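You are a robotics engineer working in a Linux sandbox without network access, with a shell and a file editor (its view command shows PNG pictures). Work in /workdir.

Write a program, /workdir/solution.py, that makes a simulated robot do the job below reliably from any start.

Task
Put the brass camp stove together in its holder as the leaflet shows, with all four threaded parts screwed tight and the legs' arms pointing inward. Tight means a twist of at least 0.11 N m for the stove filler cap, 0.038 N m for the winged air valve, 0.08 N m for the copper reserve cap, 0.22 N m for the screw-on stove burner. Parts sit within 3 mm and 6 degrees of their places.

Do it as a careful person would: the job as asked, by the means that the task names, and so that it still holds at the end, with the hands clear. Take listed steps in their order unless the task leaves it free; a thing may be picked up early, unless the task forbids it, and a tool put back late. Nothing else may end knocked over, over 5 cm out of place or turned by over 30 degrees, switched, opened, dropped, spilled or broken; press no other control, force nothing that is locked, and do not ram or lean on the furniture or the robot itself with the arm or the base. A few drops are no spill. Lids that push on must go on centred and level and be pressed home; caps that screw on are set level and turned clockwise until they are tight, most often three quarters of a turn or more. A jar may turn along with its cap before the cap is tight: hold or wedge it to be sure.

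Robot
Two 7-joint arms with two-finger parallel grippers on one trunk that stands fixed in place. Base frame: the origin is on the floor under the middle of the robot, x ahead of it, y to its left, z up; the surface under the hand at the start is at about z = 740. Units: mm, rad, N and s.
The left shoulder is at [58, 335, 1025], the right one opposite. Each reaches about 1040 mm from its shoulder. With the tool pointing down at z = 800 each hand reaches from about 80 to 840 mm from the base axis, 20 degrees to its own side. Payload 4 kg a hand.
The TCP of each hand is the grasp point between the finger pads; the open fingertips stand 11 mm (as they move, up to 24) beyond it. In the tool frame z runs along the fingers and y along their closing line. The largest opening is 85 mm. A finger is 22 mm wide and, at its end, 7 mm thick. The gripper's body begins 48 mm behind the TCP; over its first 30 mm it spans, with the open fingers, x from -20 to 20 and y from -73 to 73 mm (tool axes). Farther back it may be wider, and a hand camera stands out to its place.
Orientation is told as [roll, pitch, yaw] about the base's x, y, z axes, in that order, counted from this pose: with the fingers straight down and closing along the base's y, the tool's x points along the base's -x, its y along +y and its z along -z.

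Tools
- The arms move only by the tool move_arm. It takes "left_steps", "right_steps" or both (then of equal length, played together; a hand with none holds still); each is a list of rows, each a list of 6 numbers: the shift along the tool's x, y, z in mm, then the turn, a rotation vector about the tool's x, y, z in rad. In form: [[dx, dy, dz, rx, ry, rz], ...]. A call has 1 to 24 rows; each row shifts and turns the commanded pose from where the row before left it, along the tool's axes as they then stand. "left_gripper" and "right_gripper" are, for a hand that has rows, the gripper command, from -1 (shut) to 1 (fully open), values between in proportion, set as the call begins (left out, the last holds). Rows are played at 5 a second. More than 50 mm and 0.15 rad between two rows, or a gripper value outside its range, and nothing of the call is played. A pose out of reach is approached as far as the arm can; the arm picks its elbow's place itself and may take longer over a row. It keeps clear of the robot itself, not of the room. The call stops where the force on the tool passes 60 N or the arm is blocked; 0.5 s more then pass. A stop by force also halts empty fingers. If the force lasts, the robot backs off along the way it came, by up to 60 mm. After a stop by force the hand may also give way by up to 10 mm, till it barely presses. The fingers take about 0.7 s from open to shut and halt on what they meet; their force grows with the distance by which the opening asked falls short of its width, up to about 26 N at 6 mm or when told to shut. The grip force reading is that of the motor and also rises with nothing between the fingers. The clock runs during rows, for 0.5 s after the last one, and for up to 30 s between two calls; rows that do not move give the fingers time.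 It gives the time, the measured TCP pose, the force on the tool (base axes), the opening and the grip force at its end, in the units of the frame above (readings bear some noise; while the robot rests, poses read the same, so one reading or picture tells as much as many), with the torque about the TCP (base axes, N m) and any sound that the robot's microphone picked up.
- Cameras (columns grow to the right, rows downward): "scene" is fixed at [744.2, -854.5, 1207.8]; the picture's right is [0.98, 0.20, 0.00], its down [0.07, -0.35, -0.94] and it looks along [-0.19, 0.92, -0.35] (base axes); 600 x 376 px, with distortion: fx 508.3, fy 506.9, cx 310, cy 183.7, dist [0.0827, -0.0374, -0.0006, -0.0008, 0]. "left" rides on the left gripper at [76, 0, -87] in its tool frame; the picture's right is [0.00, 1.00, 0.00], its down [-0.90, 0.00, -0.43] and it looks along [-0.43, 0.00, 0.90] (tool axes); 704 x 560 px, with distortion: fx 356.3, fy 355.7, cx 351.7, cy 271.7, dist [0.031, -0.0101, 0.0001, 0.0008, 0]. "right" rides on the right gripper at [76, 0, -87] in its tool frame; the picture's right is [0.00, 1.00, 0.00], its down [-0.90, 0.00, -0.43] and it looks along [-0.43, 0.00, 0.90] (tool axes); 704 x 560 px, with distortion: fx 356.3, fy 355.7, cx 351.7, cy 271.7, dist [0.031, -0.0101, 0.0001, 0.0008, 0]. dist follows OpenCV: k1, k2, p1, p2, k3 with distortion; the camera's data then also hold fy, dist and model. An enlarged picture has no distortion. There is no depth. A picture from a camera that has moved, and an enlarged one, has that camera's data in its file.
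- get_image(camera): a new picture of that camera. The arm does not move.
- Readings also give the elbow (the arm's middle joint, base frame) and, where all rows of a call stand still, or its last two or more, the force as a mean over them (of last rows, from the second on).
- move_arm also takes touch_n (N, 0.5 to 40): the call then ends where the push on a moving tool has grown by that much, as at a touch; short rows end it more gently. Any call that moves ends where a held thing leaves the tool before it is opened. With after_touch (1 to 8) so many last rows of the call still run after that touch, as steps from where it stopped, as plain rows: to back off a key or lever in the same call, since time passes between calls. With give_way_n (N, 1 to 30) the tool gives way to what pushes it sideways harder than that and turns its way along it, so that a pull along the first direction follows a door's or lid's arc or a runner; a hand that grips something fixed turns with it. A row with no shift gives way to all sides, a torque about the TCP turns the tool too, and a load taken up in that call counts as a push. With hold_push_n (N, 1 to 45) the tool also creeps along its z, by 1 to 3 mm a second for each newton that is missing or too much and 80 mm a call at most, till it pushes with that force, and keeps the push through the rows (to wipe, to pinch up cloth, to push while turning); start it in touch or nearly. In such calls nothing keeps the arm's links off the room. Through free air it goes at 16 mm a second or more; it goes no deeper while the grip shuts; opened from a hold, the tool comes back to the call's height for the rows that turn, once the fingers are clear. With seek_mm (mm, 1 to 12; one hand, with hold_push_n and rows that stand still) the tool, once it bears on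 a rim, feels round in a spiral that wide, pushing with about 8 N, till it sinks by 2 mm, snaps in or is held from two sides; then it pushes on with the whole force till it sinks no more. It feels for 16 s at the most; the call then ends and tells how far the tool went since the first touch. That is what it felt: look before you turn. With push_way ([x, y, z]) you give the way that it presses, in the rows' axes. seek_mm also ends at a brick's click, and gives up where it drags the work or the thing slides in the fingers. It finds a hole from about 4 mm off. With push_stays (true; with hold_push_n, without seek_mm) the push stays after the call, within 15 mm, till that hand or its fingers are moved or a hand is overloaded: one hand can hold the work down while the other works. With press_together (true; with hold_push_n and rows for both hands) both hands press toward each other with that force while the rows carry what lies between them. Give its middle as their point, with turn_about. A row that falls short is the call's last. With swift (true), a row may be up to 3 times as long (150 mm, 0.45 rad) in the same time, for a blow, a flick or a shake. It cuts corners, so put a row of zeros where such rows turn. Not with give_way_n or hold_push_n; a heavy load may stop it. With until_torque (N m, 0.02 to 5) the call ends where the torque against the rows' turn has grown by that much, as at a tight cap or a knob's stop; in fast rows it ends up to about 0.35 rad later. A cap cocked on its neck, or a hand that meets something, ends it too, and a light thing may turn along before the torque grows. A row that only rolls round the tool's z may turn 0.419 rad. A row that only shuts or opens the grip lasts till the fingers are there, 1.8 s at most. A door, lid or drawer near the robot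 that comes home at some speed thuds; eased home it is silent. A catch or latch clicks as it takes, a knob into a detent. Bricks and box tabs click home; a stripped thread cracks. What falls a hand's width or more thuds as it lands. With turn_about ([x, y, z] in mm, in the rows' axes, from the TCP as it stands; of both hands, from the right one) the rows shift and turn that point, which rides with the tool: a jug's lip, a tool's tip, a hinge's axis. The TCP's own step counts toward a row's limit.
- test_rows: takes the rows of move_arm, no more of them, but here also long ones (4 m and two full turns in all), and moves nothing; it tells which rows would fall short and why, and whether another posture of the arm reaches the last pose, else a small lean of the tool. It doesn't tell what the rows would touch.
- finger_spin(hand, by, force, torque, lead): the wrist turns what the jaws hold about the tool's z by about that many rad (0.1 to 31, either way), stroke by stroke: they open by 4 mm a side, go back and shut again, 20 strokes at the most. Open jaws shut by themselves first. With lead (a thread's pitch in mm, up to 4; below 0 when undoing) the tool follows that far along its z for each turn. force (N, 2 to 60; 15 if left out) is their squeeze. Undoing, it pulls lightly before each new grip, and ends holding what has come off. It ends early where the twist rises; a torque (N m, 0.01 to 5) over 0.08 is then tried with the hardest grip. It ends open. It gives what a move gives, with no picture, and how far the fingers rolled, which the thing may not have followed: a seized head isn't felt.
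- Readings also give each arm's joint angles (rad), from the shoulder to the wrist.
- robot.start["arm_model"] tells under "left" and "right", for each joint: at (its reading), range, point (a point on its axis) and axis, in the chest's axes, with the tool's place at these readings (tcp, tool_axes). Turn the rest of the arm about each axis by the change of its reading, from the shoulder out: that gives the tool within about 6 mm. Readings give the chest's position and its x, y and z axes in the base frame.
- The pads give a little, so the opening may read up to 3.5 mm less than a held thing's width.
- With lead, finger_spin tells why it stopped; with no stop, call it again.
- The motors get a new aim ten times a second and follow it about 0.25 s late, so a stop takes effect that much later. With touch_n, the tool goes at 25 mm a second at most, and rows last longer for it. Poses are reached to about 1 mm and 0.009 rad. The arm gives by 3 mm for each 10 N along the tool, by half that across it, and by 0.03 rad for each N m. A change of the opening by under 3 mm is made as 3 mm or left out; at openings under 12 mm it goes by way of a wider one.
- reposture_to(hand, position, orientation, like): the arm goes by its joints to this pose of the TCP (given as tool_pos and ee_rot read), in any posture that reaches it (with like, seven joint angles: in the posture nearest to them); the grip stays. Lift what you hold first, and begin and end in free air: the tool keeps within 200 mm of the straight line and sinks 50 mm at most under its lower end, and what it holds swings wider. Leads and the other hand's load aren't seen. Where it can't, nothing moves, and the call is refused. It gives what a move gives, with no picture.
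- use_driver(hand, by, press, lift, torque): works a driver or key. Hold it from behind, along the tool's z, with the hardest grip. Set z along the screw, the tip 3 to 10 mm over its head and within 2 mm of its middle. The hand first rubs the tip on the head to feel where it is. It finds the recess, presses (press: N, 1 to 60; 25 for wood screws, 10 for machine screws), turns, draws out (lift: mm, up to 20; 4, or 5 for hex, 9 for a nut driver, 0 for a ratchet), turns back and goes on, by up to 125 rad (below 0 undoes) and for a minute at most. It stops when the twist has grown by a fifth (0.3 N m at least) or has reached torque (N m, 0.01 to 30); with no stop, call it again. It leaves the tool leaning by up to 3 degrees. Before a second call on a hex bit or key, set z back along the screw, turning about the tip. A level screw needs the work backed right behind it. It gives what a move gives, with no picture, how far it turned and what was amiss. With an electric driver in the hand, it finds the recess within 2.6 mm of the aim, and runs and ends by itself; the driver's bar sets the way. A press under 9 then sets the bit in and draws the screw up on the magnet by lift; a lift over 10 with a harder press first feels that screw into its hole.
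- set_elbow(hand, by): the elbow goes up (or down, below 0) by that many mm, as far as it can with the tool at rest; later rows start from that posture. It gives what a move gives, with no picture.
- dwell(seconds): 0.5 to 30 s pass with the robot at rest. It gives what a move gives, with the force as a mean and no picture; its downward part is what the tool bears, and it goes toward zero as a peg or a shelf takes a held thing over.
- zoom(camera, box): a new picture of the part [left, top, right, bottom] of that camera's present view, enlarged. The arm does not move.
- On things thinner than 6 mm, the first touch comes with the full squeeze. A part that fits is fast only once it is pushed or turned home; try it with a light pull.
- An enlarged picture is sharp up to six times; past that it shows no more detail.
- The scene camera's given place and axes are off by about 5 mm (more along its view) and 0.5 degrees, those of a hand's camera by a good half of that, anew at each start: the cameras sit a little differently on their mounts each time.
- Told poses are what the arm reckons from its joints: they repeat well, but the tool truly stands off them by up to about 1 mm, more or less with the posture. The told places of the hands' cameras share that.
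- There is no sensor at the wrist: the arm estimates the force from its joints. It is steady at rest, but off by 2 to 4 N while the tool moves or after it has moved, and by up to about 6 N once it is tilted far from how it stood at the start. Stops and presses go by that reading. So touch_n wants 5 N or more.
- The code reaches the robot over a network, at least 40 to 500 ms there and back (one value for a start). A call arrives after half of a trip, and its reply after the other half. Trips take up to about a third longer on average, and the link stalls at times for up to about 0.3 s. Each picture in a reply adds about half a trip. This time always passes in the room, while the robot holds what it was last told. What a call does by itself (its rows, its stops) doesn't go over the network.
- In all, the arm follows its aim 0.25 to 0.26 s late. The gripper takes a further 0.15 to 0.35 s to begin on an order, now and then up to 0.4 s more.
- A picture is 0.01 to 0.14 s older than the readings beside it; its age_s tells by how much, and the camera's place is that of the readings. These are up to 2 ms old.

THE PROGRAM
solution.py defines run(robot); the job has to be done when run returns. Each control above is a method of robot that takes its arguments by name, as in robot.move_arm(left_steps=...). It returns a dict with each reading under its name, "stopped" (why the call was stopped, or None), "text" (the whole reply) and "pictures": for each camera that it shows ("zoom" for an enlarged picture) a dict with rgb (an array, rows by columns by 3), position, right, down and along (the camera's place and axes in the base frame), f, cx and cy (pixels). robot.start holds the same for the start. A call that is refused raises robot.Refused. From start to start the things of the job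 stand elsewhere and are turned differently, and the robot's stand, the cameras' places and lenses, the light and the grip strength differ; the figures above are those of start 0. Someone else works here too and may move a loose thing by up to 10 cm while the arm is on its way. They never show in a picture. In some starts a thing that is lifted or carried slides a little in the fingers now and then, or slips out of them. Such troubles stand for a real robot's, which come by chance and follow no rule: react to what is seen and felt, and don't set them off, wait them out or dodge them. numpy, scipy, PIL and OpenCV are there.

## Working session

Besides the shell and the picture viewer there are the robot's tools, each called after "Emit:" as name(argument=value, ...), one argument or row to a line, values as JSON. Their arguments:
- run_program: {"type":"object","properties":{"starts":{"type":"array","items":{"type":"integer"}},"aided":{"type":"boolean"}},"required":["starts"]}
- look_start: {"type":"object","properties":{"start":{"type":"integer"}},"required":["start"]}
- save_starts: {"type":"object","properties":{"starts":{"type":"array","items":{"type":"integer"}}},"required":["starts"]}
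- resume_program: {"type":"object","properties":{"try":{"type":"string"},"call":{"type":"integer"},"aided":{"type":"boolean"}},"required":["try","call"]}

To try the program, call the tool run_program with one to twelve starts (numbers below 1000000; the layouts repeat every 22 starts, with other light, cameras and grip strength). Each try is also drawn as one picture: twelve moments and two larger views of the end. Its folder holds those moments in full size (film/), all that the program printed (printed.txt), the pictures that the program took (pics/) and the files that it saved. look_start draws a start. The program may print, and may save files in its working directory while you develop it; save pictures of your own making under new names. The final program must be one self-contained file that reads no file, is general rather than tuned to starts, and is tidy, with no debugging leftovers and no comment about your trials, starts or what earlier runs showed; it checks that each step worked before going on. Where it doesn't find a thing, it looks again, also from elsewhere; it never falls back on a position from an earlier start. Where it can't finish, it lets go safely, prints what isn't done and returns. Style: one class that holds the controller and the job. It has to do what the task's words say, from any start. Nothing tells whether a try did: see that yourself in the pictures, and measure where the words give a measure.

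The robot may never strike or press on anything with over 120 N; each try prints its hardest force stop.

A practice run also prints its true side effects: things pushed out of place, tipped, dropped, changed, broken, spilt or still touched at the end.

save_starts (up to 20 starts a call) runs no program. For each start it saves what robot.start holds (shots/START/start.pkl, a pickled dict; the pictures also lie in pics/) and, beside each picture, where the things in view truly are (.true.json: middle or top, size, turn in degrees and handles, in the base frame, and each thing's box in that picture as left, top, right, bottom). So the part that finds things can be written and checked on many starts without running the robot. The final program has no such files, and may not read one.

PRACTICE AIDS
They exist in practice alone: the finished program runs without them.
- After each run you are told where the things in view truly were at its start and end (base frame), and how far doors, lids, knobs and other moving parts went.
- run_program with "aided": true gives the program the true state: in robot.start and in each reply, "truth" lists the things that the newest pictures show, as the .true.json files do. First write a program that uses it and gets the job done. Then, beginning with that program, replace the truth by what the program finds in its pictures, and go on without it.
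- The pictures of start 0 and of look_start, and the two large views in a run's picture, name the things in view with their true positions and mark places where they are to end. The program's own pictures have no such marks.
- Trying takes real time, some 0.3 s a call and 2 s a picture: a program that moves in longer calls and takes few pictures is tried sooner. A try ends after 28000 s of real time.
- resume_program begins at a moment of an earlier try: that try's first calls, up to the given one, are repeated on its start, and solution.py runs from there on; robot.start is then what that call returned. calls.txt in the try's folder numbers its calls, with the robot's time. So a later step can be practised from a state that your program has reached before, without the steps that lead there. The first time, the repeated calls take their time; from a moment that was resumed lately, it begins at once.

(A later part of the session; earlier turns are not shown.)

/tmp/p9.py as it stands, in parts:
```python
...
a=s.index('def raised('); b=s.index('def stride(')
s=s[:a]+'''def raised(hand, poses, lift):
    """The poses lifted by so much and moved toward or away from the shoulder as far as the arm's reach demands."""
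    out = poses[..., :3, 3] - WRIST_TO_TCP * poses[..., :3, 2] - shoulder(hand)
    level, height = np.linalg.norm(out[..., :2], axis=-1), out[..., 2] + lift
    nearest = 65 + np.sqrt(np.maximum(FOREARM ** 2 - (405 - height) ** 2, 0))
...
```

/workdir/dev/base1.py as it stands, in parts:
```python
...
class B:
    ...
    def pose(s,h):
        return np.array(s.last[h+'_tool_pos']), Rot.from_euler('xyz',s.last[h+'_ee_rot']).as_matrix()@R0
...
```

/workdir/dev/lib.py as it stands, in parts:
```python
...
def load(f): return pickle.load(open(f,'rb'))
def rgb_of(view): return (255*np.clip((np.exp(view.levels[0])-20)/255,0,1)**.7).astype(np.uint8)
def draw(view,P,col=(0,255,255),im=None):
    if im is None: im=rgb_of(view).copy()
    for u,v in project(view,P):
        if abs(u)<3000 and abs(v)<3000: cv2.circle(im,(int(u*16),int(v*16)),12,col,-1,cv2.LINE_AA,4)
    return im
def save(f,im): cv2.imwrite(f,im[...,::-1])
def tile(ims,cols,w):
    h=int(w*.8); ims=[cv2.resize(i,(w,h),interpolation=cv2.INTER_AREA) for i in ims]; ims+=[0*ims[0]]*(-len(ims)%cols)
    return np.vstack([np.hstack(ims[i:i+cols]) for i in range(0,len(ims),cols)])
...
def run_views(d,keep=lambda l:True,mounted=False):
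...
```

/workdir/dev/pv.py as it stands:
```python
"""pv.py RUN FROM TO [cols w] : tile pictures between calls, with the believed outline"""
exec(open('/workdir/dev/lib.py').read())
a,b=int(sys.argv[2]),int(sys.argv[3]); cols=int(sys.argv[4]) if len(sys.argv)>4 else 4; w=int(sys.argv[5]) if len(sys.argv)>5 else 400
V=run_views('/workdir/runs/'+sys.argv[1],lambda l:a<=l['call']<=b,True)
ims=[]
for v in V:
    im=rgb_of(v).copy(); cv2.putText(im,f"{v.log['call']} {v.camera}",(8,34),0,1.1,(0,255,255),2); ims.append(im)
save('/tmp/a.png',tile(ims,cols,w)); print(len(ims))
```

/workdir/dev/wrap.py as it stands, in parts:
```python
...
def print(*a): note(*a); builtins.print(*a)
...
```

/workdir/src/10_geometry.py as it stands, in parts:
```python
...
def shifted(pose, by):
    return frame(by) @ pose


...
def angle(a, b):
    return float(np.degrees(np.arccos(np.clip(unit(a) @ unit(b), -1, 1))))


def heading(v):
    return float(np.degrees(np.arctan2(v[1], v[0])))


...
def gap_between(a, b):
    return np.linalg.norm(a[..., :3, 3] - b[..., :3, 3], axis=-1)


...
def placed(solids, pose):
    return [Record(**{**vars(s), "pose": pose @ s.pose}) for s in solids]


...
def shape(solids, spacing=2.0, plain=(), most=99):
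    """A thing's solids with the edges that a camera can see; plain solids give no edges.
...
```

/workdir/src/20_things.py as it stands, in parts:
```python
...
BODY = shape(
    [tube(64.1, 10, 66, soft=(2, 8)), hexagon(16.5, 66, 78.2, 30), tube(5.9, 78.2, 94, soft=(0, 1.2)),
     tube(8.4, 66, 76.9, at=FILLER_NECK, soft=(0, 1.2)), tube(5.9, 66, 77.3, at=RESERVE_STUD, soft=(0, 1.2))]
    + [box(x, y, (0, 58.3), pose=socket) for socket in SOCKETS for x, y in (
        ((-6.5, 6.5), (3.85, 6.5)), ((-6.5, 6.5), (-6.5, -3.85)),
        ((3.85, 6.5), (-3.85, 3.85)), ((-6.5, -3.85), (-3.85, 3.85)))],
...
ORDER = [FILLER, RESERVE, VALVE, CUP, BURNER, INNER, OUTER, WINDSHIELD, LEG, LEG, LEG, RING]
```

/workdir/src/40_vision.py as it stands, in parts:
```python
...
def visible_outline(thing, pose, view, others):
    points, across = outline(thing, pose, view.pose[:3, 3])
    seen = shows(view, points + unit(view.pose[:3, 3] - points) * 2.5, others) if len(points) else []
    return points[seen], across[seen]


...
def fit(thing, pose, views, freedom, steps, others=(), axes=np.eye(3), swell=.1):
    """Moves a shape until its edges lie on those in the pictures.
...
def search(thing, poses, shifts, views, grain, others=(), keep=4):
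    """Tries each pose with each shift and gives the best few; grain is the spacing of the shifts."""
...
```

```bash
cd /workdir; for a in "025_start15 806 845" "025_start26 933 975" "025_start35 987 1040" "025_start36 925 965" "025_start11 874 980"; do echo $a; dev/lg $a; done; for r in runs/025_*; do grep review $r/log.txt | sed 's/array//g' | cut -c1-200; done
```

```text
025_start15 806 845
 806  1337  found l [444.1  52.6 752.5] tilt 4.0 moved 1 [2, 0.64, 0.69, 0.91]
 806  1337  plan l seat 0 cost 18 w 6 gap 6 lean 4/0 tip [  0.   0. 100.] 0s
 814  1347  reach: part moved [-0.5 -0.   0.1] err [-0.3  0.  -0. ]
 816  1350  picked 6.4
 820  1355  held [-0.5 -0.   2.1] [-0.1  0.9  1.3] 0.60 280
 825  1362    touch=5 [654.1 -15.6 912.5] F [-1.5  0.   0. ] Mz 0.14 gap 6.4 r15 the force on the tool ch
 826  1380    hold_=8 seek_=3 [653.3 -16.1 907.3] F [0.7 2.6 6.2] Mz 0.09 gap 6.4  ince the first touch: [-0.7, -0.5, -4.6]
 828  1381    touch=5 [653.5 -16.4 907.3] F [0.4 2.7 7.3] Mz 0.18 gap 6.4 
 828  1381  let go at [ 60.7 -36.1  31.4]
 830  1384 == leg real 2154
 837  1390  found l [654.6 -13.5 783.6] tilt 1.3 misfit [1.5 0.4 1.3 0.7] [2, 0.58, 0.63, 0.81]
 837  1390 == pot ring real 2160
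 843  1398  found l [544.6 238.4 762. ] tilt 0.1 moved 0 [2, 0.64, 0.69, 0.89]
 843  1398  plan l seat 0 cost 14 w 28 gap 6 lean 0/0 tip [ 0.  49.3 -4. ] 12s
025_start26 933 975
 933  1523  found l [470.8  31.4 752.4] tilt 3.4 moved 1 [2, 0.71, 0.76, 0.93]
 933  1523  plan r seat 0 cost 29 w 6 gap 6 lean 3/0 tip [ 0.  0. 98.] 0s
 943  1538  reach: part moved [-0.6  0.2  0. ] err [ 0.4 -0.   0.4]
 945  1540  picked 6.4
 949  1546  held [-0.5 -0.1  1.2] [0.  0.1 0.2] 0.68 271
 954  1551    touch=5 [687.  -43.7 929.9] F [ 3.4 -1.   0.1] Mz 0.08 gap 6.4 r5 the force on the tool ch
 955  1559    hold_=8 seek_=3 [688.5 -47.7 905.7] F [ 2.  -0.6  0.4] Mz 0.01 gap 6.4 r3 it sank and bears again, ince the first touch: [1.5, -3.9, -24.0]
 957  1561    touch=5 [689.  -45.4 905.7] F [ 2.3 -3.8  1.8] Mz -0.02 gap 6.4 
 957  1561  let go at [ 64.3 -36.2  34.2]
 959  1563 == leg real 2338
 966  1570  found r [690.  -46.8 782.7] tilt 0.7 misfit [ 1.2 -0.8  0.7  0.5] [2, 0.6, 0.68, 0.92]
 966  1570 == pot ring real 2344
 973  1582  found l [588.6 207.3 762.4] tilt 0.2 moved 1 [2, 0.66, 0.72, 0.87]
 973  1582  plan l seat 0 cost 14 w 28 gap 6 lean 0/0 tip [ 0.  49.3 -4. ] 9s
025_start35 987 1040
 987  1891  found l [357.9  30.2 753.1] tilt 2.4 moved 1 [2, 0.68, 0.73, 0.91]
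 987  1891  plan l seat 0 cost 14 w 6 gap 6 lean 2/0 tip [  0.   0. 100.] 0s
 995  1904  reach: part moved [-0.2 -0.5 -0.1] err [ 0.3  0.5 -0.4]
 997  1907  picked 6.4
1001  1913  held [-1.2 -0.2  2.7] [-0.  -0.1  0.6] 0.52 251
1006  1921    touch=5 [583.3  -6.9 932.1] F [ 0.5 -1.5  2.3] Mz 0.23 gap 6.4 r7 the force on the tool ch
1007  1938    hold_=8 seek_=3 [584.6  -5.  931.2] F [-3.3 -1.3 10.7] Mz 0.23 gap 6.4   since the first touch: [1.3, 2.0, -0.7]
1009  1941    touch=5 [583.5  -5.6 931. ] F [-0.4 -2.1  2.8] Mz 0.35 gap 6.4 r4 the force on the tool ch
1014  1945  held [-0.1 -0.  -1.4] [0. 0. 0.] 0.63 249
1019  1953    touch=5 [582.8  -6.2 931.3] F [-0.3 -2.   3.4] Mz 0.24 gap 6.4 r5 the force on the tool ch
1020  1970    hold_=8 seek_=4 [580.9 -10.8 906.5] F [ 0.5 -1.7  3.5] Mz 0.2 gap 6.4 r3 it sank and bears again, nce the first touch: [-1.9, -4.6, -24.8]
1022  1973    touch=5 [582.5  -8.1 907.1] F [ 0.2 -6.4  4. ] Mz 0.23 gap 6.4 
1022  1973  let go at [ 63.1 -36.8  33.1]
1024  1976 == leg real 2826
1031  1986  found l [583.5 -13.8 781.7] tilt 1.7 misfit [ 0.9 -1.9  1.7  0.3] [2, 0.56, 0.6, 0.74]
1031  1986 == pot ring real 2836
1037  1996  found l [457.3 216.6 762.2] tilt 0.6 moved 1 [2, 0.55, 0.59, 0.88]
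1037  1996  plan l seat 0 cost 14 w 28 gap 6 lean 1/0 tip [-0.  49.3 -4. ] 12s
025_start36 925 965
 925  1482  found r [411.2 -31.5 752.6] tilt 4.5 moved 4 [2, 0.55, 0.59, 0.87]
 925  1482  plan r seat 0 cost 15 w 6 gap 6 lean 5/0 tip [  0.   0. 100.] 0s
 933  1491  reach: part moved [-0.8  0.1 -0.2] err [-0.1 -0.3  0. ]
 935  1494  picked 6.4
 939  1500  held [ 1.5 -0.3  0.9] [ 0.4  0.9 -1. ] 0.69 254
 944  1505    touch=5 [ 616.6 -115.3  931.6] F [ 0.1 -1.9  3.4] Mz 0.18 gap 6.4 r5 the force on the tool ch
 945  1514    hold_=8 seek_=3 [ 617.6 -121.3  907.2] F [ 1.6 -1.9  3.7] Mz 0.16 gap 6.4 r3 it sank and bears again, ince the first touch: [0.7, -6.0, -24.1]
 947  1516    touch=5 [ 617.8 -117.6  907.1] F [ 0.9 -4.7  3.1] Mz 0.12 gap 6.4 r2 the force on the tool ch
 947  1516  let go at [ 64.4 -36.6  34.1]
 949  1518 == leg real 2335
 956  1524  found r [ 620.  -121.3  782.7] tilt 2.5 misfit [ 0.6 -0.7  2.5  0.6] [2, 0.53, 0.57, 0.76]
 956  1524 == pot ring real 2340
 962  1533  found r [526.9 147.5 762. ] tilt 0.3 moved 1 [2, 0.6, 0.66, 0.93]
 962  1533  plan r seat 0 cost 14 w 28 gap 6 lean 0/0 tip [-0.  49.3 -4. ] 11s
025_start11 874 980
 874  1602  found r [418.8  10.2 751.9] tilt 3.0 moved 2 [2, 0.62, 0.67, 0.9]
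 874  1602  plan r seat 0 cost 33 w 6 gap 6 lean 13/10 tip [ -3.   -0.  100.3] 5s
 883  1622  reach: part moved [1.3 0.7 0.2] err [0.6 0.1 0.7]
 885  1625  picked 6.3
 890  1639  held [-8.2 -0.   0.7] [ 0.1 -4.9  0. ] 0.68 277
 895  1648    touch=5 [719.1   1.4 907.4] F [0.5 0.6 4.5] Mz 0.02 gap 6.3 
 895  1648  let go at [-0.2 71.3 34.3]
 897  1652 == leg real 2440
 904  1666  found r [719.2   1.1 782. ] tilt 0.5 misfit [ 1.  -1.   0.5  0.2] [2, 0.56, 0.6, 0.78]
 904  1666 == leg real 2453
 910  1674  found r [459.  -24.5 751.9] tilt 4.6 moved 4 [2, 0.53, 0.57, 0.82]
 910  1674  plan r seat 0 cost 15 w 6 gap 6 lean 5/0 tip [  0.   0. 100.] 0s
 918  1685  reach: part moved [-1.5  3.2  0.3] err [ 0.5 -0.   0.5]
 920  1688  picked 6.3
 924  1692  held [ 1.5 -0.1 -0. ] [-0.   1.1 -0.7] 0.72 274
 929  1701    touch=5 [601.7 -30.9 907.9] F [ 0.  -0.1  2.6] Mz 0.13 gap 6.3 r16 the force on the tool ch
 929  1701  let go at [-62.1 -35.5  34.1]
 931  1704 == leg real 2494
 938  1711  found r [600.4 -31.6 782.8] tilt 1.4 misfit [ 1.2 -0.5  1.4  0. ] [2, 0.52, 0.56, 0.74]
 938  1711 == leg real 2500
 944  1718  found r [495.8 -54.  750.8] tilt 3.8 moved 3 [2, 0.54, 0.58, 0.81]
 944  1718  plan r seat 0 cost 14 w 6 gap 6 lean 4/0 tip [  0.  -0. 100.] 0s
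 952  1732  reach: part moved [-0.2  2.  -0.1] err [ 0.3 -0.6 -0.4]
 954  1735  picked 6.3
 958  1741  held [-3.5  0.2  3.6] [-0.2 -2.2  0.6] 0.62 234
 963  1749    touch=5 [ 688.3 -118.4  908.9] F [-1.  -2.4  4.7] Mz 0.12 gap 6.3 
 963  1749  let go at [ 61.4 -35.4  33. ]
 965  1752 == leg real 2546
 972  1759  found r [ 688.  -116.5  781.5] tilt 0.7 misfit [ 1.3 -1.4  0.7  0.3] [2, 0.57, 0.62, 0.93]
 972  1759 == pot ring real 2553
 979  1772  found l [588.9 137.7 762.2] tilt 0.1 moved 0 [2, 0.69, 0.76, 0.89]
 979  1772  plan l seat 0 cost 18 w 28 gap 6 lean 0/0 tip [-0.  49.3 -4. ] 10s
1016  1836 review [([ 1.1, -1.3,  2.6,  0. ]), ([2.3, 0.2, 0.3, 6.2]), ([1.5, 0.4, 1.5, 1.4]), ([ 0.7, -1.4,  1.2,  3.7]), ([ 0.8, -0.4,  0.8,  1.2])]
 879  1449 review [([ 1.4, -1.1,  0.5,  0. ]), ([ 1.5, -2.6,  2.2,  0.9]), ([ 1. , -2. ,  0.9,  3.3]), ([ 0.3, -0.9,  0.9,  0.1]), ([ 2.2, -1. ,  0.8,  0.2])]
 918  1650 review [([ 0.5, -0.5,  0.3,  0. ]), ([ 0.7, -0.2,  0.5,  0.7]), ([ 0.8, -0. ,  0.9,  2.7]), ([1.1, 0.2, 0.8, 1.1]), ([ 2. , -0.9,  0.6,  0.4])]
 890  1353 review [([ 1. , -1.4,  0.5,  0. ]), ([ 0.7, -1.1,  0.1,  0.3]), ([ 1. , -1.4,  1.1,  0.9]), ([ 0.9, -1. ,  1.1,  0.4]), ([ 0.4, -1.6,  0.2,  0.1])]
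 968  1516 review [([ 0.2, -0.7,  0.7,  0. ]), ([ 1.4, -0.7,  1.1,  0.3]), ([ 1.2, -0.1,  0.9,  2.9]), ([ 0.7, -0.3,  1. ,  0.1]), ([ 2.7, -0.6,  0.5,  0. ])]
1087  1857 review [([ 0.6, -0.7,  0.4,  0. ]), ([ 0.5, -0.1,  0.7,  0.8]), ([ 0.9, -0.4,  1. ,  0.8]), ([ 1.3, -1. ,  1.4,  3.6]), ([ 1. , -0.9,  0.6,  0.2])]
1009  1634 review [([ 0.3, -0.2,  0.1,  0. ]), ([ 1.3, -0.1,  1.2,  0.3]), ([ 1.2, -0.2,  1.1,  0.6]), ([ 0.7, -0.5,  1.1,  0.2]), ([ 0.7, -0.8,  0.6,  0.3])]
 939  1573 review [([ 0.8, -0.2,  0.1,  0. ]), ([ 0.4, -0.4,  0.7,  1.3]), ([0.5, 0.2, 0.8, 0.4]), ([ 0.7, -0.6,  0.6,  2.8]), ([ 1.1, -0.6,  0.5,  0.2])]
1073  2059 review [([ 1.1, -0.3,  0.4,  0. ]), ([ 0.5, -4.5,  1.1,  0.2]), ([1.3, 0.4, 1.3, 0.8]), ([ 0.5, -1.5,  0.9,  0.1]), ([ 1.6, -0.4,  1.1,  0.2])]
 996  1582 review [([ 1.9, -0.2,  0.1,  0. ]), ([1.1, 0. , 1. , 5.5]), ([ 0.4, -0.1,  0.4,  0.5]), ([ 0.6, -0.4,  1.1,  0.3]), ([ 0.7, -0.6,  0.4,  0.4])]
1026  1884 review [([ 0.7, -1.8,  1.2,  0. ]), ([ 1. , -0.1,  1.1,  0. ]), ([ 0.6, -0.5,  0.6,  0.1]), ([ 1.4, -1. ,  1. ,  0.6]), ([ 0.8, -1.2,  0.7,  0.5])]
```

```bash
cd /workdir; export OMP_NUM_THREADS=1 OPENBLAS_NUM_THREADS=1; awk '$1>=905 && $1<=1000' runs/025_start36/log.txt | cut -c1-170 | grep -v hunt | tail -32; awk '$1>=985 && $1<=1040' runs/025_start35/log.txt | grep -E "body|held|found" | cut -c1-170; python dev/pv.py 025_start36 925 957 4 460
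```

```text
 912  1469 == leg real 2269
 919  1475  body [-0.1  0.3 -0.3] 0.1 0.64 676
 919  1475  found r [531.6 -31.7 783.3] tilt 0.3 misfit [0.5 0.2 0.3 0.6] [2, 0.64, 0.7, 0.77]
 919  1475 == leg real 2275
 925  1482  found r [411.2 -31.5 752.6] tilt 4.5 moved 4 [2, 0.55, 0.59, 0.87]
 925  1482  plan r seat 0 cost 15 w 6 gap 6 lean 5/0 tip [  0.   0. 100.] 0s
 933  1491  reach: part moved [-0.8  0.1 -0.2] err [-0.1 -0.3  0. ]
 935  1494  picked 6.4
 939  1500  held [ 1.5 -0.3  0.9] [ 0.4  0.9 -1. ] 0.69 254
 939  1500  body [-1.1  2.6 -1.1] -0.1 0.64 473
 944  1505    touch=5 [ 616.6 -115.3  931.6] F [ 0.1 -1.9  3.4] Mz 0.18 gap 6.4 r5 the force on the tool ch
 945  1514    hold_=8 seek_=3 [ 617.6 -121.3  907.2] F [ 1.6 -1.9  3.7] Mz 0.16 gap 6.4 r3 it sank and bears again, ince the first touch: [0.7, -6.0, -24.1]
 947  1516    touch=5 [ 617.8 -117.6  907.1] F [ 0.9 -4.7  3.1] Mz 0.12 gap 6.4 r2 the force on the tool ch
 947  1516  let go at [ 64.4 -36.6  34.1]
 949  1518 == leg real 2335
 956  1524  body [ 1.4 -3.6  1.4] 0.0 0.59 834
 956  1524  found r [ 620.  -121.3  782.7] tilt 2.5 misfit [ 0.6 -0.7  2.5  0.6] [2, 0.53, 0.57, 0.76]
 956  1524 == pot ring real 2340
 962  1533  found r [526.9 147.5 762. ] tilt 0.3 moved 1 [2, 0.6, 0.66, 0.93]
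 962  1533  plan r seat 0 cost 14 w 28 gap 6 lean 0/0 tip [-0.  49.3 -4. ] 11s
 971  1554  reach: part moved [0.2 0.1 0.3] err [ 0.3 -0.5 -0.3]
 973  1557  picked 28.0
 977  1562  held [ 0.5  0.6 -0.4] [ 0.3 -0.2 -0. ] 0.69 652
 977  1562  body [-0.4  1.6 -0.3] -0.2 0.63 469
 980  1567    touch=5 [587.3  -0.8 927.9] F [-0.7  0.3  0.2] Mz 0.3 gap 28.0 r10 the force on the tool ch
 980  1567  let go at [ -0.   -0.6 159.9]
 982  1571 == pot ring real 2392
 989  1577  body [-0.4 -0.3  0.1] 0.3 0.55 770
 989  1577  found r [600.  -49.  907.8] tilt 0.5 misfit [ 0.2 -0.4  0.5  0.5] [2, 0.6, 0.66, 0.89]
 996  1582  body [ 0.4 -0.5  0. ] -0.2 0.59 771
 996  1582 review [array([ 1.9, -0.2,  0.1,  0. ]), array([1.1, 0. , 1. , 5.5]), array([ 0.4, -0.1,  0.4,  0.5]), array([ 0.6, -0.4,  1.1,  0.3]), array([ 0.7, -0.6,  0.4
 996  1582  RECOVER 40.4 0.1
 987  1891  found l [357.9  30.2 753.1] tilt 2.4 moved 1 [2, 0.68, 0.73, 0.91]
1001  1913  held [-1.2 -0.2  2.7] [-0.  -0.1  0.6] 0.52 251
1001  1913  body [-0.3  2.7 -0.6] 0.1 0.60 494
1014  1945  held [-0.1 -0.  -1.4] [0. 0. 0.] 0.63 249
1014  1945  body [-0.1 -0.1  0. ] -0.0 0.59 496
1031  1986  body [ 0.7 -2.5  0.9] 0.1 0.56 831
1031  1986  found l [583.5 -13.8 781.7] tilt 1.7 misfit [ 0.9 -1.9  1.7  0.3] [2, 0.56, 0.6, 0.74]
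1037  1996  found l [457.3 216.6 762.2] tilt 0.6 moved 1 [2, 0.55, 0.59, 0.88]
7
```

View /tmp/a.png

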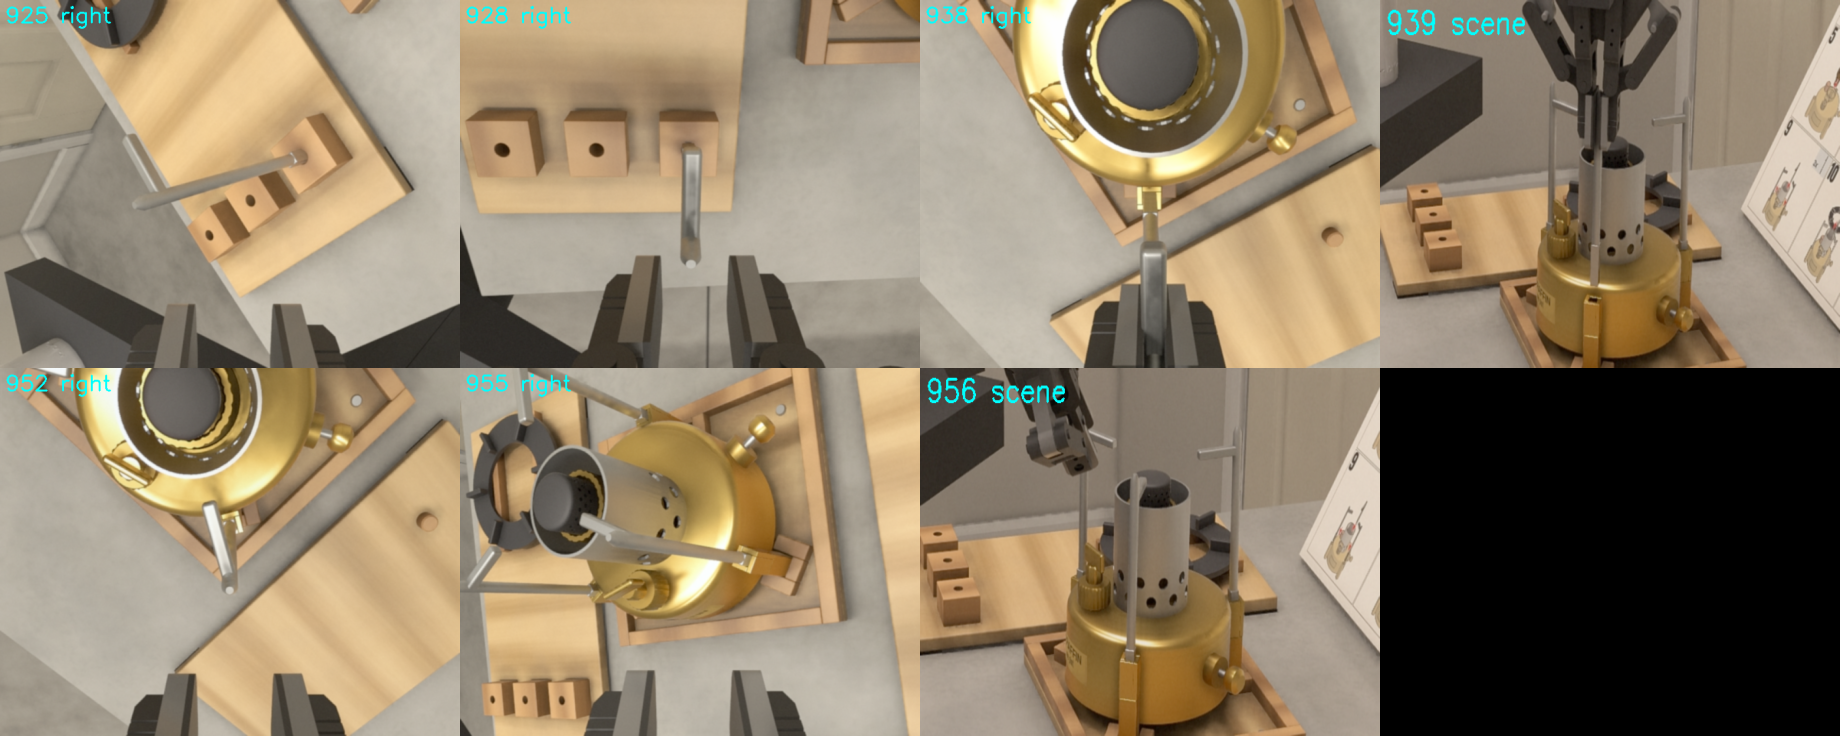

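```bash
cd /workdir; export OMP_NUM_THREADS=1 OPENBLAS_NUM_THREADS=1; cat > /tmp/b1.py <<'E'
import re,glob,numpy as np,collections
np.set_printoptions(precision=1,suppress=True,linewidth=200)
D=collections.defaultdict(list)
for f in sorted(glob.glob('/workdir/runs/025_*/log.txt')):
    prev='';legs=0
    for l in open(f):
        m=re.search(r'== (.*) real',l)
        if m: part=m.group(1)
        if ' body [' in l:
            v=[float(x) for x in re.search(r'\[(.*?)\]',l).group(1).split()]
            stage='held' if ' held ' in prev else 'insp'
            if part=='leg' and stage=='held': pass
            D[(part+(str(legs) if part=='leg' else ''),stage)].append(v)
        if 'misfit' in l and part=='leg': legs+=1
        prev=l
for k,v in D.items():
    v=np.array(v); print(k,len(v),'mean',v.mean(0),'sd',v.std(0),'max',abs(v).max(0))
E
python /tmp/b1.py
cat > /tmp/b2.py <<'E'
exec(open('/workdir/dev/lib.py').read())
ims=[]
for run,c in (('025_start36',938),('025_start35',1000),('025_start26',948),('025_start36',976)):
    V=run_views('/workdir/runs/'+run,lambda l:l['call']==c,True); v=V[0]; b=v.log['body']
    im=rgb_of(v).copy(); P,_=visible_outline(BODY,b,v,[]); ims.append(draw(v,P,(0,0,255),im))
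save('/tmp/a.png',tile(ims,2,900))
E
python /tmp/b2.py
```

```text
('filler cap', 'held') 12 mean [ 0.1 -0.1 -0. ] sd [0.1 0.4 0.3] max [0.3 1.  0.8]
('filler cap', 'insp') 24 mean [-0. -0. -0.] sd [0.4 0.9 0.2] max [0.8 2.7 0.5]
('reserve cap', 'held') 12 mean [ 0.1 -0.   0.1] sd [0.1 0.4 0.1] max [0.3 1.1 0.4]
('reserve cap', 'insp') 26 mean [-0.1  0.2 -0.1] sd [0.4 0.5 0.2] max [0.9 1.1 0.4]
('air valve', 'held') 12 mean [ 0.  -0.1  0.2] sd [0.1 0.6 0.3] max [0.2 1.5 0.7]
('air valve', 'insp') 24 mean [-0.1 -0.  -0. ] sd [0.4 0.6 0.3] max [0.9 1.6 0.9]
('spirit cup', 'held') 12 mean [ 0.1 -0.1  0.1] sd [0.2 0.7 0.3] max [0.4 2.2 1. ]
('spirit cup', 'insp') 12 mean [ 0.1 -0.2  0.1] sd [0.3 0.4 0.1] max [0.9 0.9 0.3]
('burner', 'held') 12 mean [ 0.   0.2 -0.1] sd [0.2 0.2 0.1] max [0.3 0.5 0.3]
('burner', 'insp') 24 mean [ 0.  -0.   0.1] sd [0.4 0.4 0.2] max [0.9 1.  0.4]
('inner flame cap', 'held') 12 mean [ 0.   0.1 -0.1] sd [0.1 0.3 0.2] max [0.2 1.  0.6]
('inner flame cap', 'insp') 12 mean [-0.  -0.1  0.1] sd [0.1 0.2 0.1] max [0.3 0.4 0.3]
('outer flame cap', 'held') 12 mean [ 0.   0.  -0.1] sd [0.2 0.3 0.1] max [0.3 0.6 0.3]
('outer flame cap', 'insp') 12 mean [-0.1 -0.1  0.1] sd [0.3 0.4 0.2] max [0.7 0.8 0.4]
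('windshield', 'held') 12 mean [0. 0. 0.] sd [0.3 0.3 0.3] max [0.5 0.5 0.8]
('windshield', 'insp') 12 mean [-0.1 -0.  -0. ] sd [0.3 0.3 0.3] max [0.8 0.5 0.9]
('leg0', 'held') 12 mean [ 0.2  0.5 -0.2] sd [0.2 0.4 0.4] max [0.4 1.6 1. ]
('leg0', 'insp') 12 mean [-0.2 -0.1 -0. ] sd [0.2 0.4 0.3] max [0.6 0.8 1. ]
('leg1', 'held') 15 mean [ 0.2 -0.1  0.2] sd [0.3 0.3 0.3] max [0.6 0.6 1.1]
('leg1', 'insp') 12 mean [ 0.  -0.1 -0.1] sd [0.2 0.3 0.2] max [0.3 0.5 0.7]
('leg2', 'held') 12 mean [-0.2  0.8 -0.2] sd [0.4 1.2 0.6] max [1.1 2.9 1.6]
('leg2', 'insp') 11 mean [ 0.2 -0.9  0.2] sd [0.6 1.3 0.8] max [1.4 3.6 1.7]
('pot ring', 'held') 11 mean [ 0.1 -0.   0.2] sd [0.3 0.8 0.5] max [0.7 1.6 1.4]
('pot ring', 'insp') 22 mean [-0.1  0.2 -0.1] sd [0.3 0.8 0.2] max [0.9 2.5 0.7]
```

View /tmp/a.png

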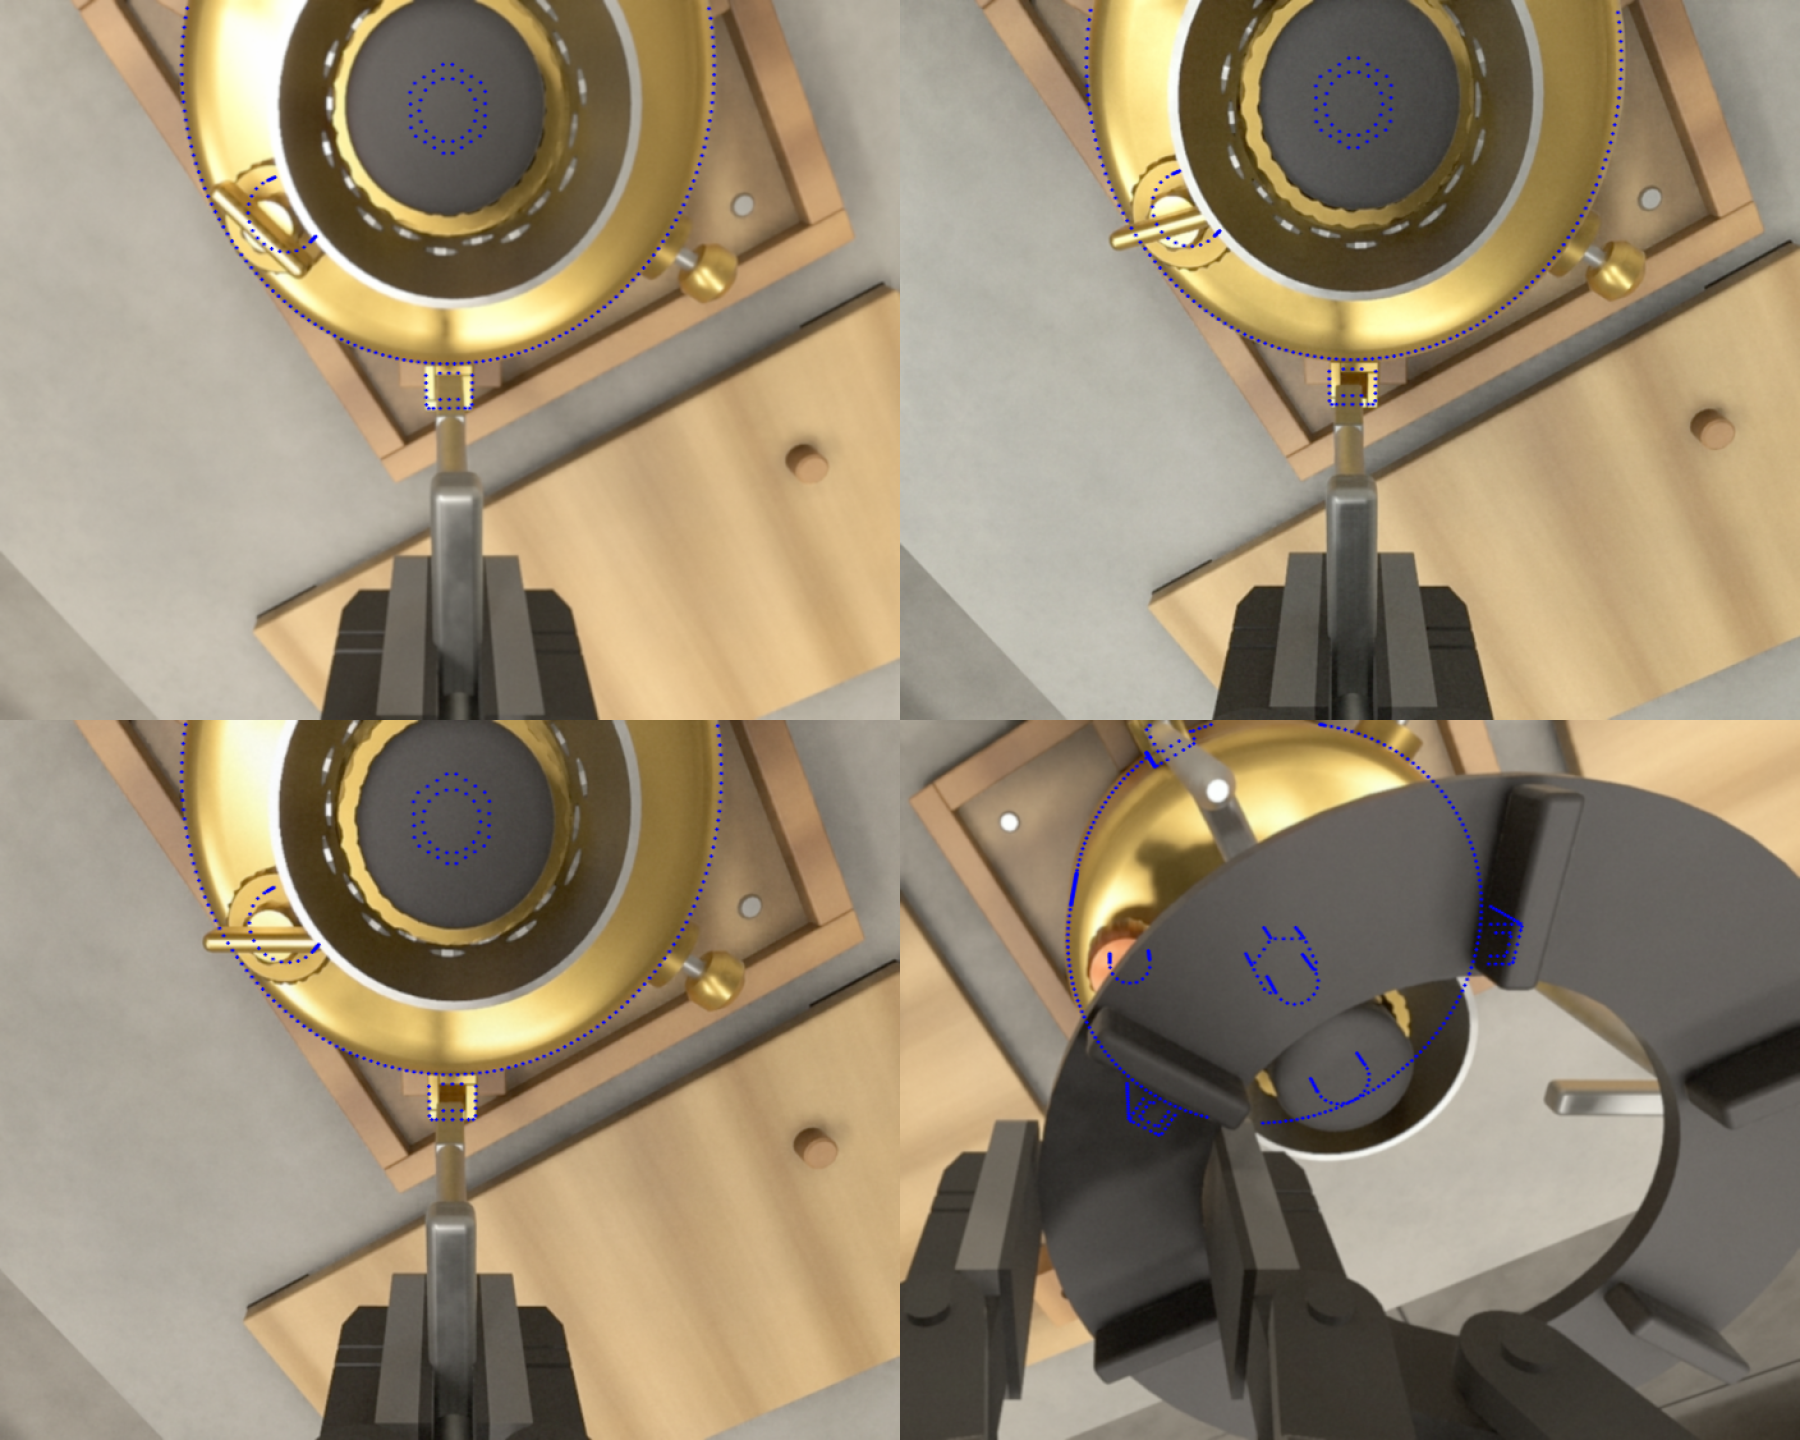

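```bash
cd /workdir; export OMP_NUM_THREADS=1 OPENBLAS_NUM_THREADS=1; cat > /tmp/b3.py <<'E'
exec(open('/workdir/dev/lib.py').read())
run=sys.argv[1]; a=int(sys.argv[2])
L=load(f'/workdir/runs/{run}/log.pkl'); S=load(f'/workdir/runs/{run}/states.pkl'); S0=S[min(S)]; b0=S0['body']
print('body',b0[:3,3],heading(b0[:3,0]),S0['offsets'])
V=run_views('/workdir/runs/'+run,lambda l:(l['call']>=a or l['tag']=='cal') and l['body'] is not None and np.linalg.norm((l['tool']-l['body'])[:2,3])<260,False)
for v in V:
    l=v.log; c=v.camera; v.pose=shifted(v.carrier,S0['offsets'][c])@S0['mounts'][c]
    o=[s for k,p in zip(ORDER,l['parts']) if p is not None for s in placed(k.shape.solids,p)]
    if l['held']: o+=placed(next(k for k in ORDER if k.name==l['held'][0]).shape.solids,l['tool']@l['held'][1])
    if c=='scene': f=fit(BODY,b0,[v],(3,.01,3,.05,.05,2),(2,1.5,1,.6,.4,.3),o)
    else: f=fit(BODY,b0,[v],(3,3,.01,.05,.05,2),(2,1.5,1,.6,.4,.3),o)
    if f.count>90 and f.share>.3:
        print(l['call'],c[0],l['tag'][:6],'H' if l['held'] else ' ',f"yaw {heading(-l['tool'][:3,0]):5.0f} lean {angle(-l['tool'][:3,2],Z):3.0f} d {np.linalg.norm(v.pose[:3,3]-b0[:3,3]-Z*60):4.0f}",(f.pose-b0)[:3,3].round(1),f'{heading(f.pose[:3,0])-heading(b0[:3,0]):.1f} {f.share:.2f} {f.count}', np.round(l['joints'],1) if c!='scene' else '')
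E
python /tmp/b3.py 025_start36 700
```

```text
body [601.47 -49.65 749.  ] -45.01397788758803 {'left': array([ 0.35, -0.16,  0.52]), 'right': array([-0.35,  0.16,  0.14]), 'scene': array([0., 0., 0.])}
35 r cal   yaw     2 lean  20 d  231 [-0.1 -0.3  0. ] -0.0 0.65 442 [ 0.   1.1 -1.   0.7  0.6  1.7  2.5]
38 r cal   yaw  -149 lean  20 d  226 [ 0.2 -0.   0. ] -0.0 0.70 504 [ 0.1  1.  -0.6  0.7  0.2  1.6  0.1]
41 r cal   yaw   -90 lean  40 d  284 [0.2 0.2 0. ] -0.1 0.63 533 [ 0.5  0.4 -0.4  2.   1.2  0.7 -0.3]
44 r cal   yaw   143 lean  40 d  287 [-0.5  0.2 -0. ] 0.0 0.54 577 [ 0.7  0.3 -0.2  2.   1.1  0.6 -2.3]
48 l cal   yaw     0 lean  20 d  241 [-0.4  0.2 -0. ] -0.1 0.55 569 [ 0.1  0.9 -0.8  1.1  0.3  1.1  2.4]
51 l cal   yaw   120 lean   0 d  239 [ 0.3 -0.   0. ] -0.0 0.61 468 [ 0.6  1.  -0.2  0.7  0.1  1.5  0.4]
54 l cal   yaw  -122 lean  20 d  236 [-0.   0.3 -0. ] 0.0 0.61 558 [ 0.4  0.8  0.1  1.1 -0.4  1.1 -1.3]
57 l cal   yaw   180 lean  40 d  299 [-0.4 -0.3 -0. ] -0.0 0.48 560 [ 1.3  0.5  0.5  1.8  0.6  0.6 -1.5]
58 s cal   yaw   180 lean  40 d 1266 [ 0. -0.  0.] 0.0 0.69 511 
743 r burner   yaw   -60 lean   0 d  259 [ 0.2 -0.2  0. ] -0.5 0.82 226 [ 0.2  0.9 -0.9  0.9  0.7  1.6  1.3]
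746 r burner   yaw  -156 lean  40 d  256 [ 0.1 -0.4 -0. ] -0.5 0.81 114 [-0.5  0.9 -1.   1.4  0.1  1.   0.3]
747 s burner   yaw  -156 lean  40 d 1266 [-0. -0.  0.] -0.6 0.68 366 
767 r inner  H yaw  -103 lean   0 d  215 [ 0.1 -0.2  0. ] -0.6 0.66 243 [ 0.2  0.9 -0.7  1.   0.5  1.4  0.6]
768 s inner  H yaw  -103 lean   0 d 1266 [-0. -0.  0.] -0.7 0.69 368 
781 r inner    yaw   -90 lean  40 d  348 [-0.  -0.4  0. ] -0.5 0.80 98 [-0.6  0.9 -1.2  1.2  0.2  1.2  1.2]
782 s inner    yaw   -90 lean  40 d 1266 [ 0.1 -0.   0. ] -0.6 0.68 367 
802 r outer  H yaw  -153 lean   0 d  211 [-0.1  0.2 -0. ] -0.6 0.75 264 [ 0.3  0.8 -0.4  1.   0.3  1.3 -0.2]
803 s outer  H yaw  -153 lean   0 d 1266 [-0.1 -0.   0. ] -0.6 0.67 369 
814 r outer    yaw  -150 lean   0 d  269 [-1.2 -0.8 -0. ] 0.0 0.89 185 [ 0.3  0.8 -0.3  0.9  0.2  1.5 -0.1]
818 s outer    yaw  -180 lean  40 d 1266 [-0.9 -0.   0. ] -0.0 0.66 368 
836 r windsh H yaw  -119 lean   0 d  246 [-0.9 -0.3 -0. ] -0.0 0.63 209 [ 0.3  0.8 -0.5  0.9  0.4  1.5  0.4]
837 s windsh H yaw  -119 lean   0 d 1266 [-0.9 -0.  -0. ] -0.0 0.72 372 
847 r windsh   yaw  -121 lean  20 d  268 [-0.9  0.3 -0. ] 0.4 0.68 205 [ 0.6  0.7 -0.4  1.1  0.6  1.4  0.1]
850 r windsh   yaw   178 lean  20 d  361 [-1.4 -0.8  0. ] 0.1 0.69 366 [ 0.1  0.3 -0.4  1.4 -0.   1.  -0.4]
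851 s windsh   yaw   178 lean  20 d 1266 [-0.8 -0.   0.1] 0.0 0.65 353 
872 r leg H yaw  -135 lean   0 d  257 [-1.   0.3  0. ] 0.1 0.58 234 [ 0.4  1.1 -0.5  0.5  0.4  1.6  0.2]
873 s leg H yaw  -135 lean   0 d 1266 [-0.9 -0.  -0.1] -0.1 0.70 355 
881 r leg   yaw  -121 lean  20 d  319 [-0.8  0.2  0. ] 0.2 0.66 344 [ 0.7  1.  -0.4  0.5  0.7  1.7  0.2]
884 r leg   yaw  -127 lean  40 d  294 [-0.2 -1.1  0. ] 0.5 0.57 162 [-0.3  1.  -1.   1.1  0.1  1.1  0.8]
885 s leg   yaw  -127 lean  40 d 1266 [-0.9 -0.   0.1] 0.0 0.71 346 
904 r leg H yaw   165 lean   0 d  215 [-0.9 -0.   0. ] 0.2 0.81 131 [ 0.4  0.7 -0.3  1.2  0.2  1.3 -1. ]
905 s leg H yaw   165 lean   0 d 1266 [-0.9 -0.  -0. ] -0.0 0.71 346 
915 r leg   yaw   150 lean   0 d  292 [-0.7 -0.2 -0. ] 0.3 0.64 134 [ 0.4  0.6 -0.3  1.1  0.2  1.5 -1.2]
918 r leg   yaw  -147 lean  40 d  320 [-1.2  0.4  0. ] 0.1 0.72 202 [ 1.   0.8 -0.3  1.2  0.8  1.6 -0.8]
919 s leg   yaw  -147 lean  40 d 1266 [-1. -0.  0.] 0.1 0.69 341 
938 r leg H yaw   -75 lean   0 d  214 [-2.   3.1  0. ] 0.1 0.50 136 [ 0.1  0.9 -0.7  1.   0.5  1.4  1.2]
939 s leg H yaw   -75 lean   0 d 1266 [-0.9 -0.   0.1] 0.0 0.71 341 
952 r leg   yaw   -90 lean   0 d  291 [-1.6  2.9 -0. ] -0.7 0.37 137 [ 0.1  0.8 -0.6  0.8  0.4  1.6  1. ]
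955 r leg   yaw  -156 lean  40 d  332 [-0.7 -1.1  0. ] 0.2 0.61 334 [-0.5  0.8 -0.7  1.2 -0.2  1.2  0.6]
956 s leg   yaw  -156 lean  40 d 1266 [-0.9 -0.   0.1] -0.1 0.70 340 
976 r pot ri H yaw  -165 lean   0 d  240 [-0.8  0.8 -0. ] -3.2 0.45 130 [ 0.4  0.9 -0.5  0.9  0.4  1.5 -0.5]
977 s pot ri H yaw  -165 lean   0 d 1266 [-0.9 -0.   0. ] -0.1 0.68 330 
985 r pot ri   yaw  -180 lean   0 d  356 [-1.5 -0.2  0. ] 0.2 0.64 187 [ 0.4  0.8 -0.4  0.6  0.3  1.8 -0.6]
988 r pot ri   yaw  -114 lean  40 d  347 [-1.8  0.4 -0. ] 0.0 0.50 254 [ 0.5  0.3 -0.5  1.8  1.   0.8 -0.5]
989 s pot ri   yaw  -114 lean  40 d 1266 [-0.9 -0.   0.1] -0.1 0.67 330 
992 r review   yaw  -114 lean  40 d  344 [-1.7  0.4 -0. ] -0.0 0.58 250 [ 0.5  0.3 -0.5  1.8  1.   0.8 -0.5]
995 r review   yaw  -151 lean  20 d  352 [-0.5 -0.3  0. ] -0.2 0.70 190 [-0.1  0.7 -0.7  1.   0.1  1.4  0.1]
996 s review   yaw  -151 lean  20 d 1266 [-1. -0.  0.] 0.0 0.70 333 
```

```bash
cd /workdir; export OMP_NUM_THREADS=1 OPENBLAS_NUM_THREADS=1; cat > /tmp/b4.py <<'E'
exec(open('/workdir/dev/lib.py').read())
def groups(run):
    L=load(f'/workdir/runs/{run}/log.pkl'); ends=[i for i,l in enumerate(L) if l['camera']=='scene' and l['call']>100]
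    G=[]
    for e in ends:
        g=[e]; i=e-1
        while L[i]['camera']!='scene' and L[e]['call']-L[i]['call']<(2 if L[e]['held'] else 11) and L[i]['tag']==L[e]['tag'] and bool(L[i]['held'])==bool(L[e]['held']) and len(g)<4 and L[g[-1]]['call']-L[i]['call']<5: g.append(i); i-=1
        G.append(g[::-1])
    return G
if __name__=='__main__':
  for run in sys.argv[1:]:
    G=groups(run); want=set(sum(G,[])); V={v.log['index']:v for v in run_views('/workdir/runs/'+run,lambda l:l['index'] in want,True)}
    for g in G:
        W=[V[i] for i in g]; l=W[-1].log; b=l['body']
        o=[s for k,p in zip(ORDER,l['parts']) if p is not None for s in placed(k.shape.solids,p)]
        if l['held']: o+=placed(next(k for k in ORDER if k.name==l['held'][0]).shape.solids,l['tool']@l['held'][1])
        F=[fit(BODY,b,W,fr,st,o) for fr,st in (((2,2,1,.15,.15,2),(1.5,1,.6,.4,.3)),((1,1,.3,.15,.15,1),(.5,.4,.3)))]
        if gap_between(F[0].pose,F[1].pose)>.7 or gap_between(F[0].pose,b)>1.3: print(run[9:],l['call'],l['tag'][:6],'H' if l['held'] else ' ',len(g),*[f"{(f.pose-b)[:3,3].round(1)} {f.share:.3f} {f.count}" for f in F],flush=True)
E
R=$(ls runs | grep ^025); (python /tmp/b4.py $(echo $R | cut -d' ' -f1-6) > /tmp/o1 &  python /tmp/b4.py $(echo $R | cut -d' ' -f7-12) > /tmp/o2; wait); cat /tmp/o1 /tmp/o2
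```

```text
11 166 filler H 2 [ 0.3  1.  -0.8] 0.543 705 [ 0.4  0.9 -0.7] 0.541 705
11 180 filler   3 [-0.5  2.7 -0.4] 0.432 679 [-0.3  0.1  0.4] 0.590 672
11 240 filler   3 [ 0.1 -2.2  0.5] 0.567 703 [ 0.1 -2.2  0.4] 0.563 702
11 443 air va H 2 [-0.1  1.5 -0.7] 0.555 727 [-0.1  1.5 -0.6] 0.561 728
11 994 pot ri H 2 [ 0.7 -1.   0.4] 0.672 478 [ 0.7 -1.   0.3] 0.671 478
11 1016 review   3 [-0.9  2.5 -0.7] 0.392 944 [-1.   1.5 -0.3] 0.399 917
17 378 air va   3 [ 0.2 -1.3 -0.5] 0.718 582 [ 0.1 -1.2 -0.4] 0.722 583
17 848 leg   3 [-0.1 -0.  -1.5] 0.474 938 [-0.3 -0.2 -1. ] 0.451 934
17 869 pot ri H 2 [0.4 0.2 1.4] 0.551 445 [0.5 0.2 1. ] 0.552 444
18 448 air va   3 [-0.9  0.9 -0.2] 0.639 704 [-0.9  0.9 -0.2] 0.639 704
18 947 pot ri H 2 [ 0.  -1.3  0.9] 0.663 467 [ 0.  -1.3  0.7] 0.662 466
19 526 air va   3 [-0.1  1.6 -0.9] 0.526 650 [ 0.2 -0.7  0.1] 0.637 648
19 547 spirit H 2 [ 0.4 -2.3  1. ] 0.657 763 [ 0.4 -2.2  0.9] 0.652 762
26 949 leg H 2 [-1.1  2.9 -1.6] 0.650 462 [-0.  -0.  -0.1] 0.721 467
26 966 leg   3 [ 1.1 -2.7  1.7] 0.630 679 [ 1.1 -2.3  1.4] 0.624 672
35 1001 leg H 2 [-0.2  2.7 -0.6] 0.601 494 [ 0.2 -0.4  0.1] 0.570 495
35 1031 leg   3 [ 0.7 -2.5  0.9] 0.563 837 [ 0.7 -2.3  0.7] 0.556 820
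35 1066 pot ri   3 [-0.2  1.7 -0.2] 0.530 760 [-0.1  1.7 -0.2] 0.528 762
36 611 spirit   3 [ 0.9 -0.9  0.2] 0.660 756 [ 0.9 -0.9  0.1] 0.658 756
36 939 leg H 2 [-1.1  2.6 -1.1] 0.637 473 [ 0.1 -0.2  0.3] 0.715 479
36 956 leg   3 [ 1.4 -3.6  1.4] 0.595 836 [ 0.3 -0.3  0.1] 0.492 793
36 977 pot ri H 2 [-0.4  1.6 -0.3] 0.630 468 [-0.4  1.6 -0.2] 0.628 467
7 897 leg H 2 [-0.3  1.6 -0.5] 0.652 545 [-0.3  1.6 -0.4] 0.653 545
7 1019 pot ri   3 [-0.1 -1.3  0.4] 0.567 683 [-0.  -1.3  0.3] 0.564 683
```

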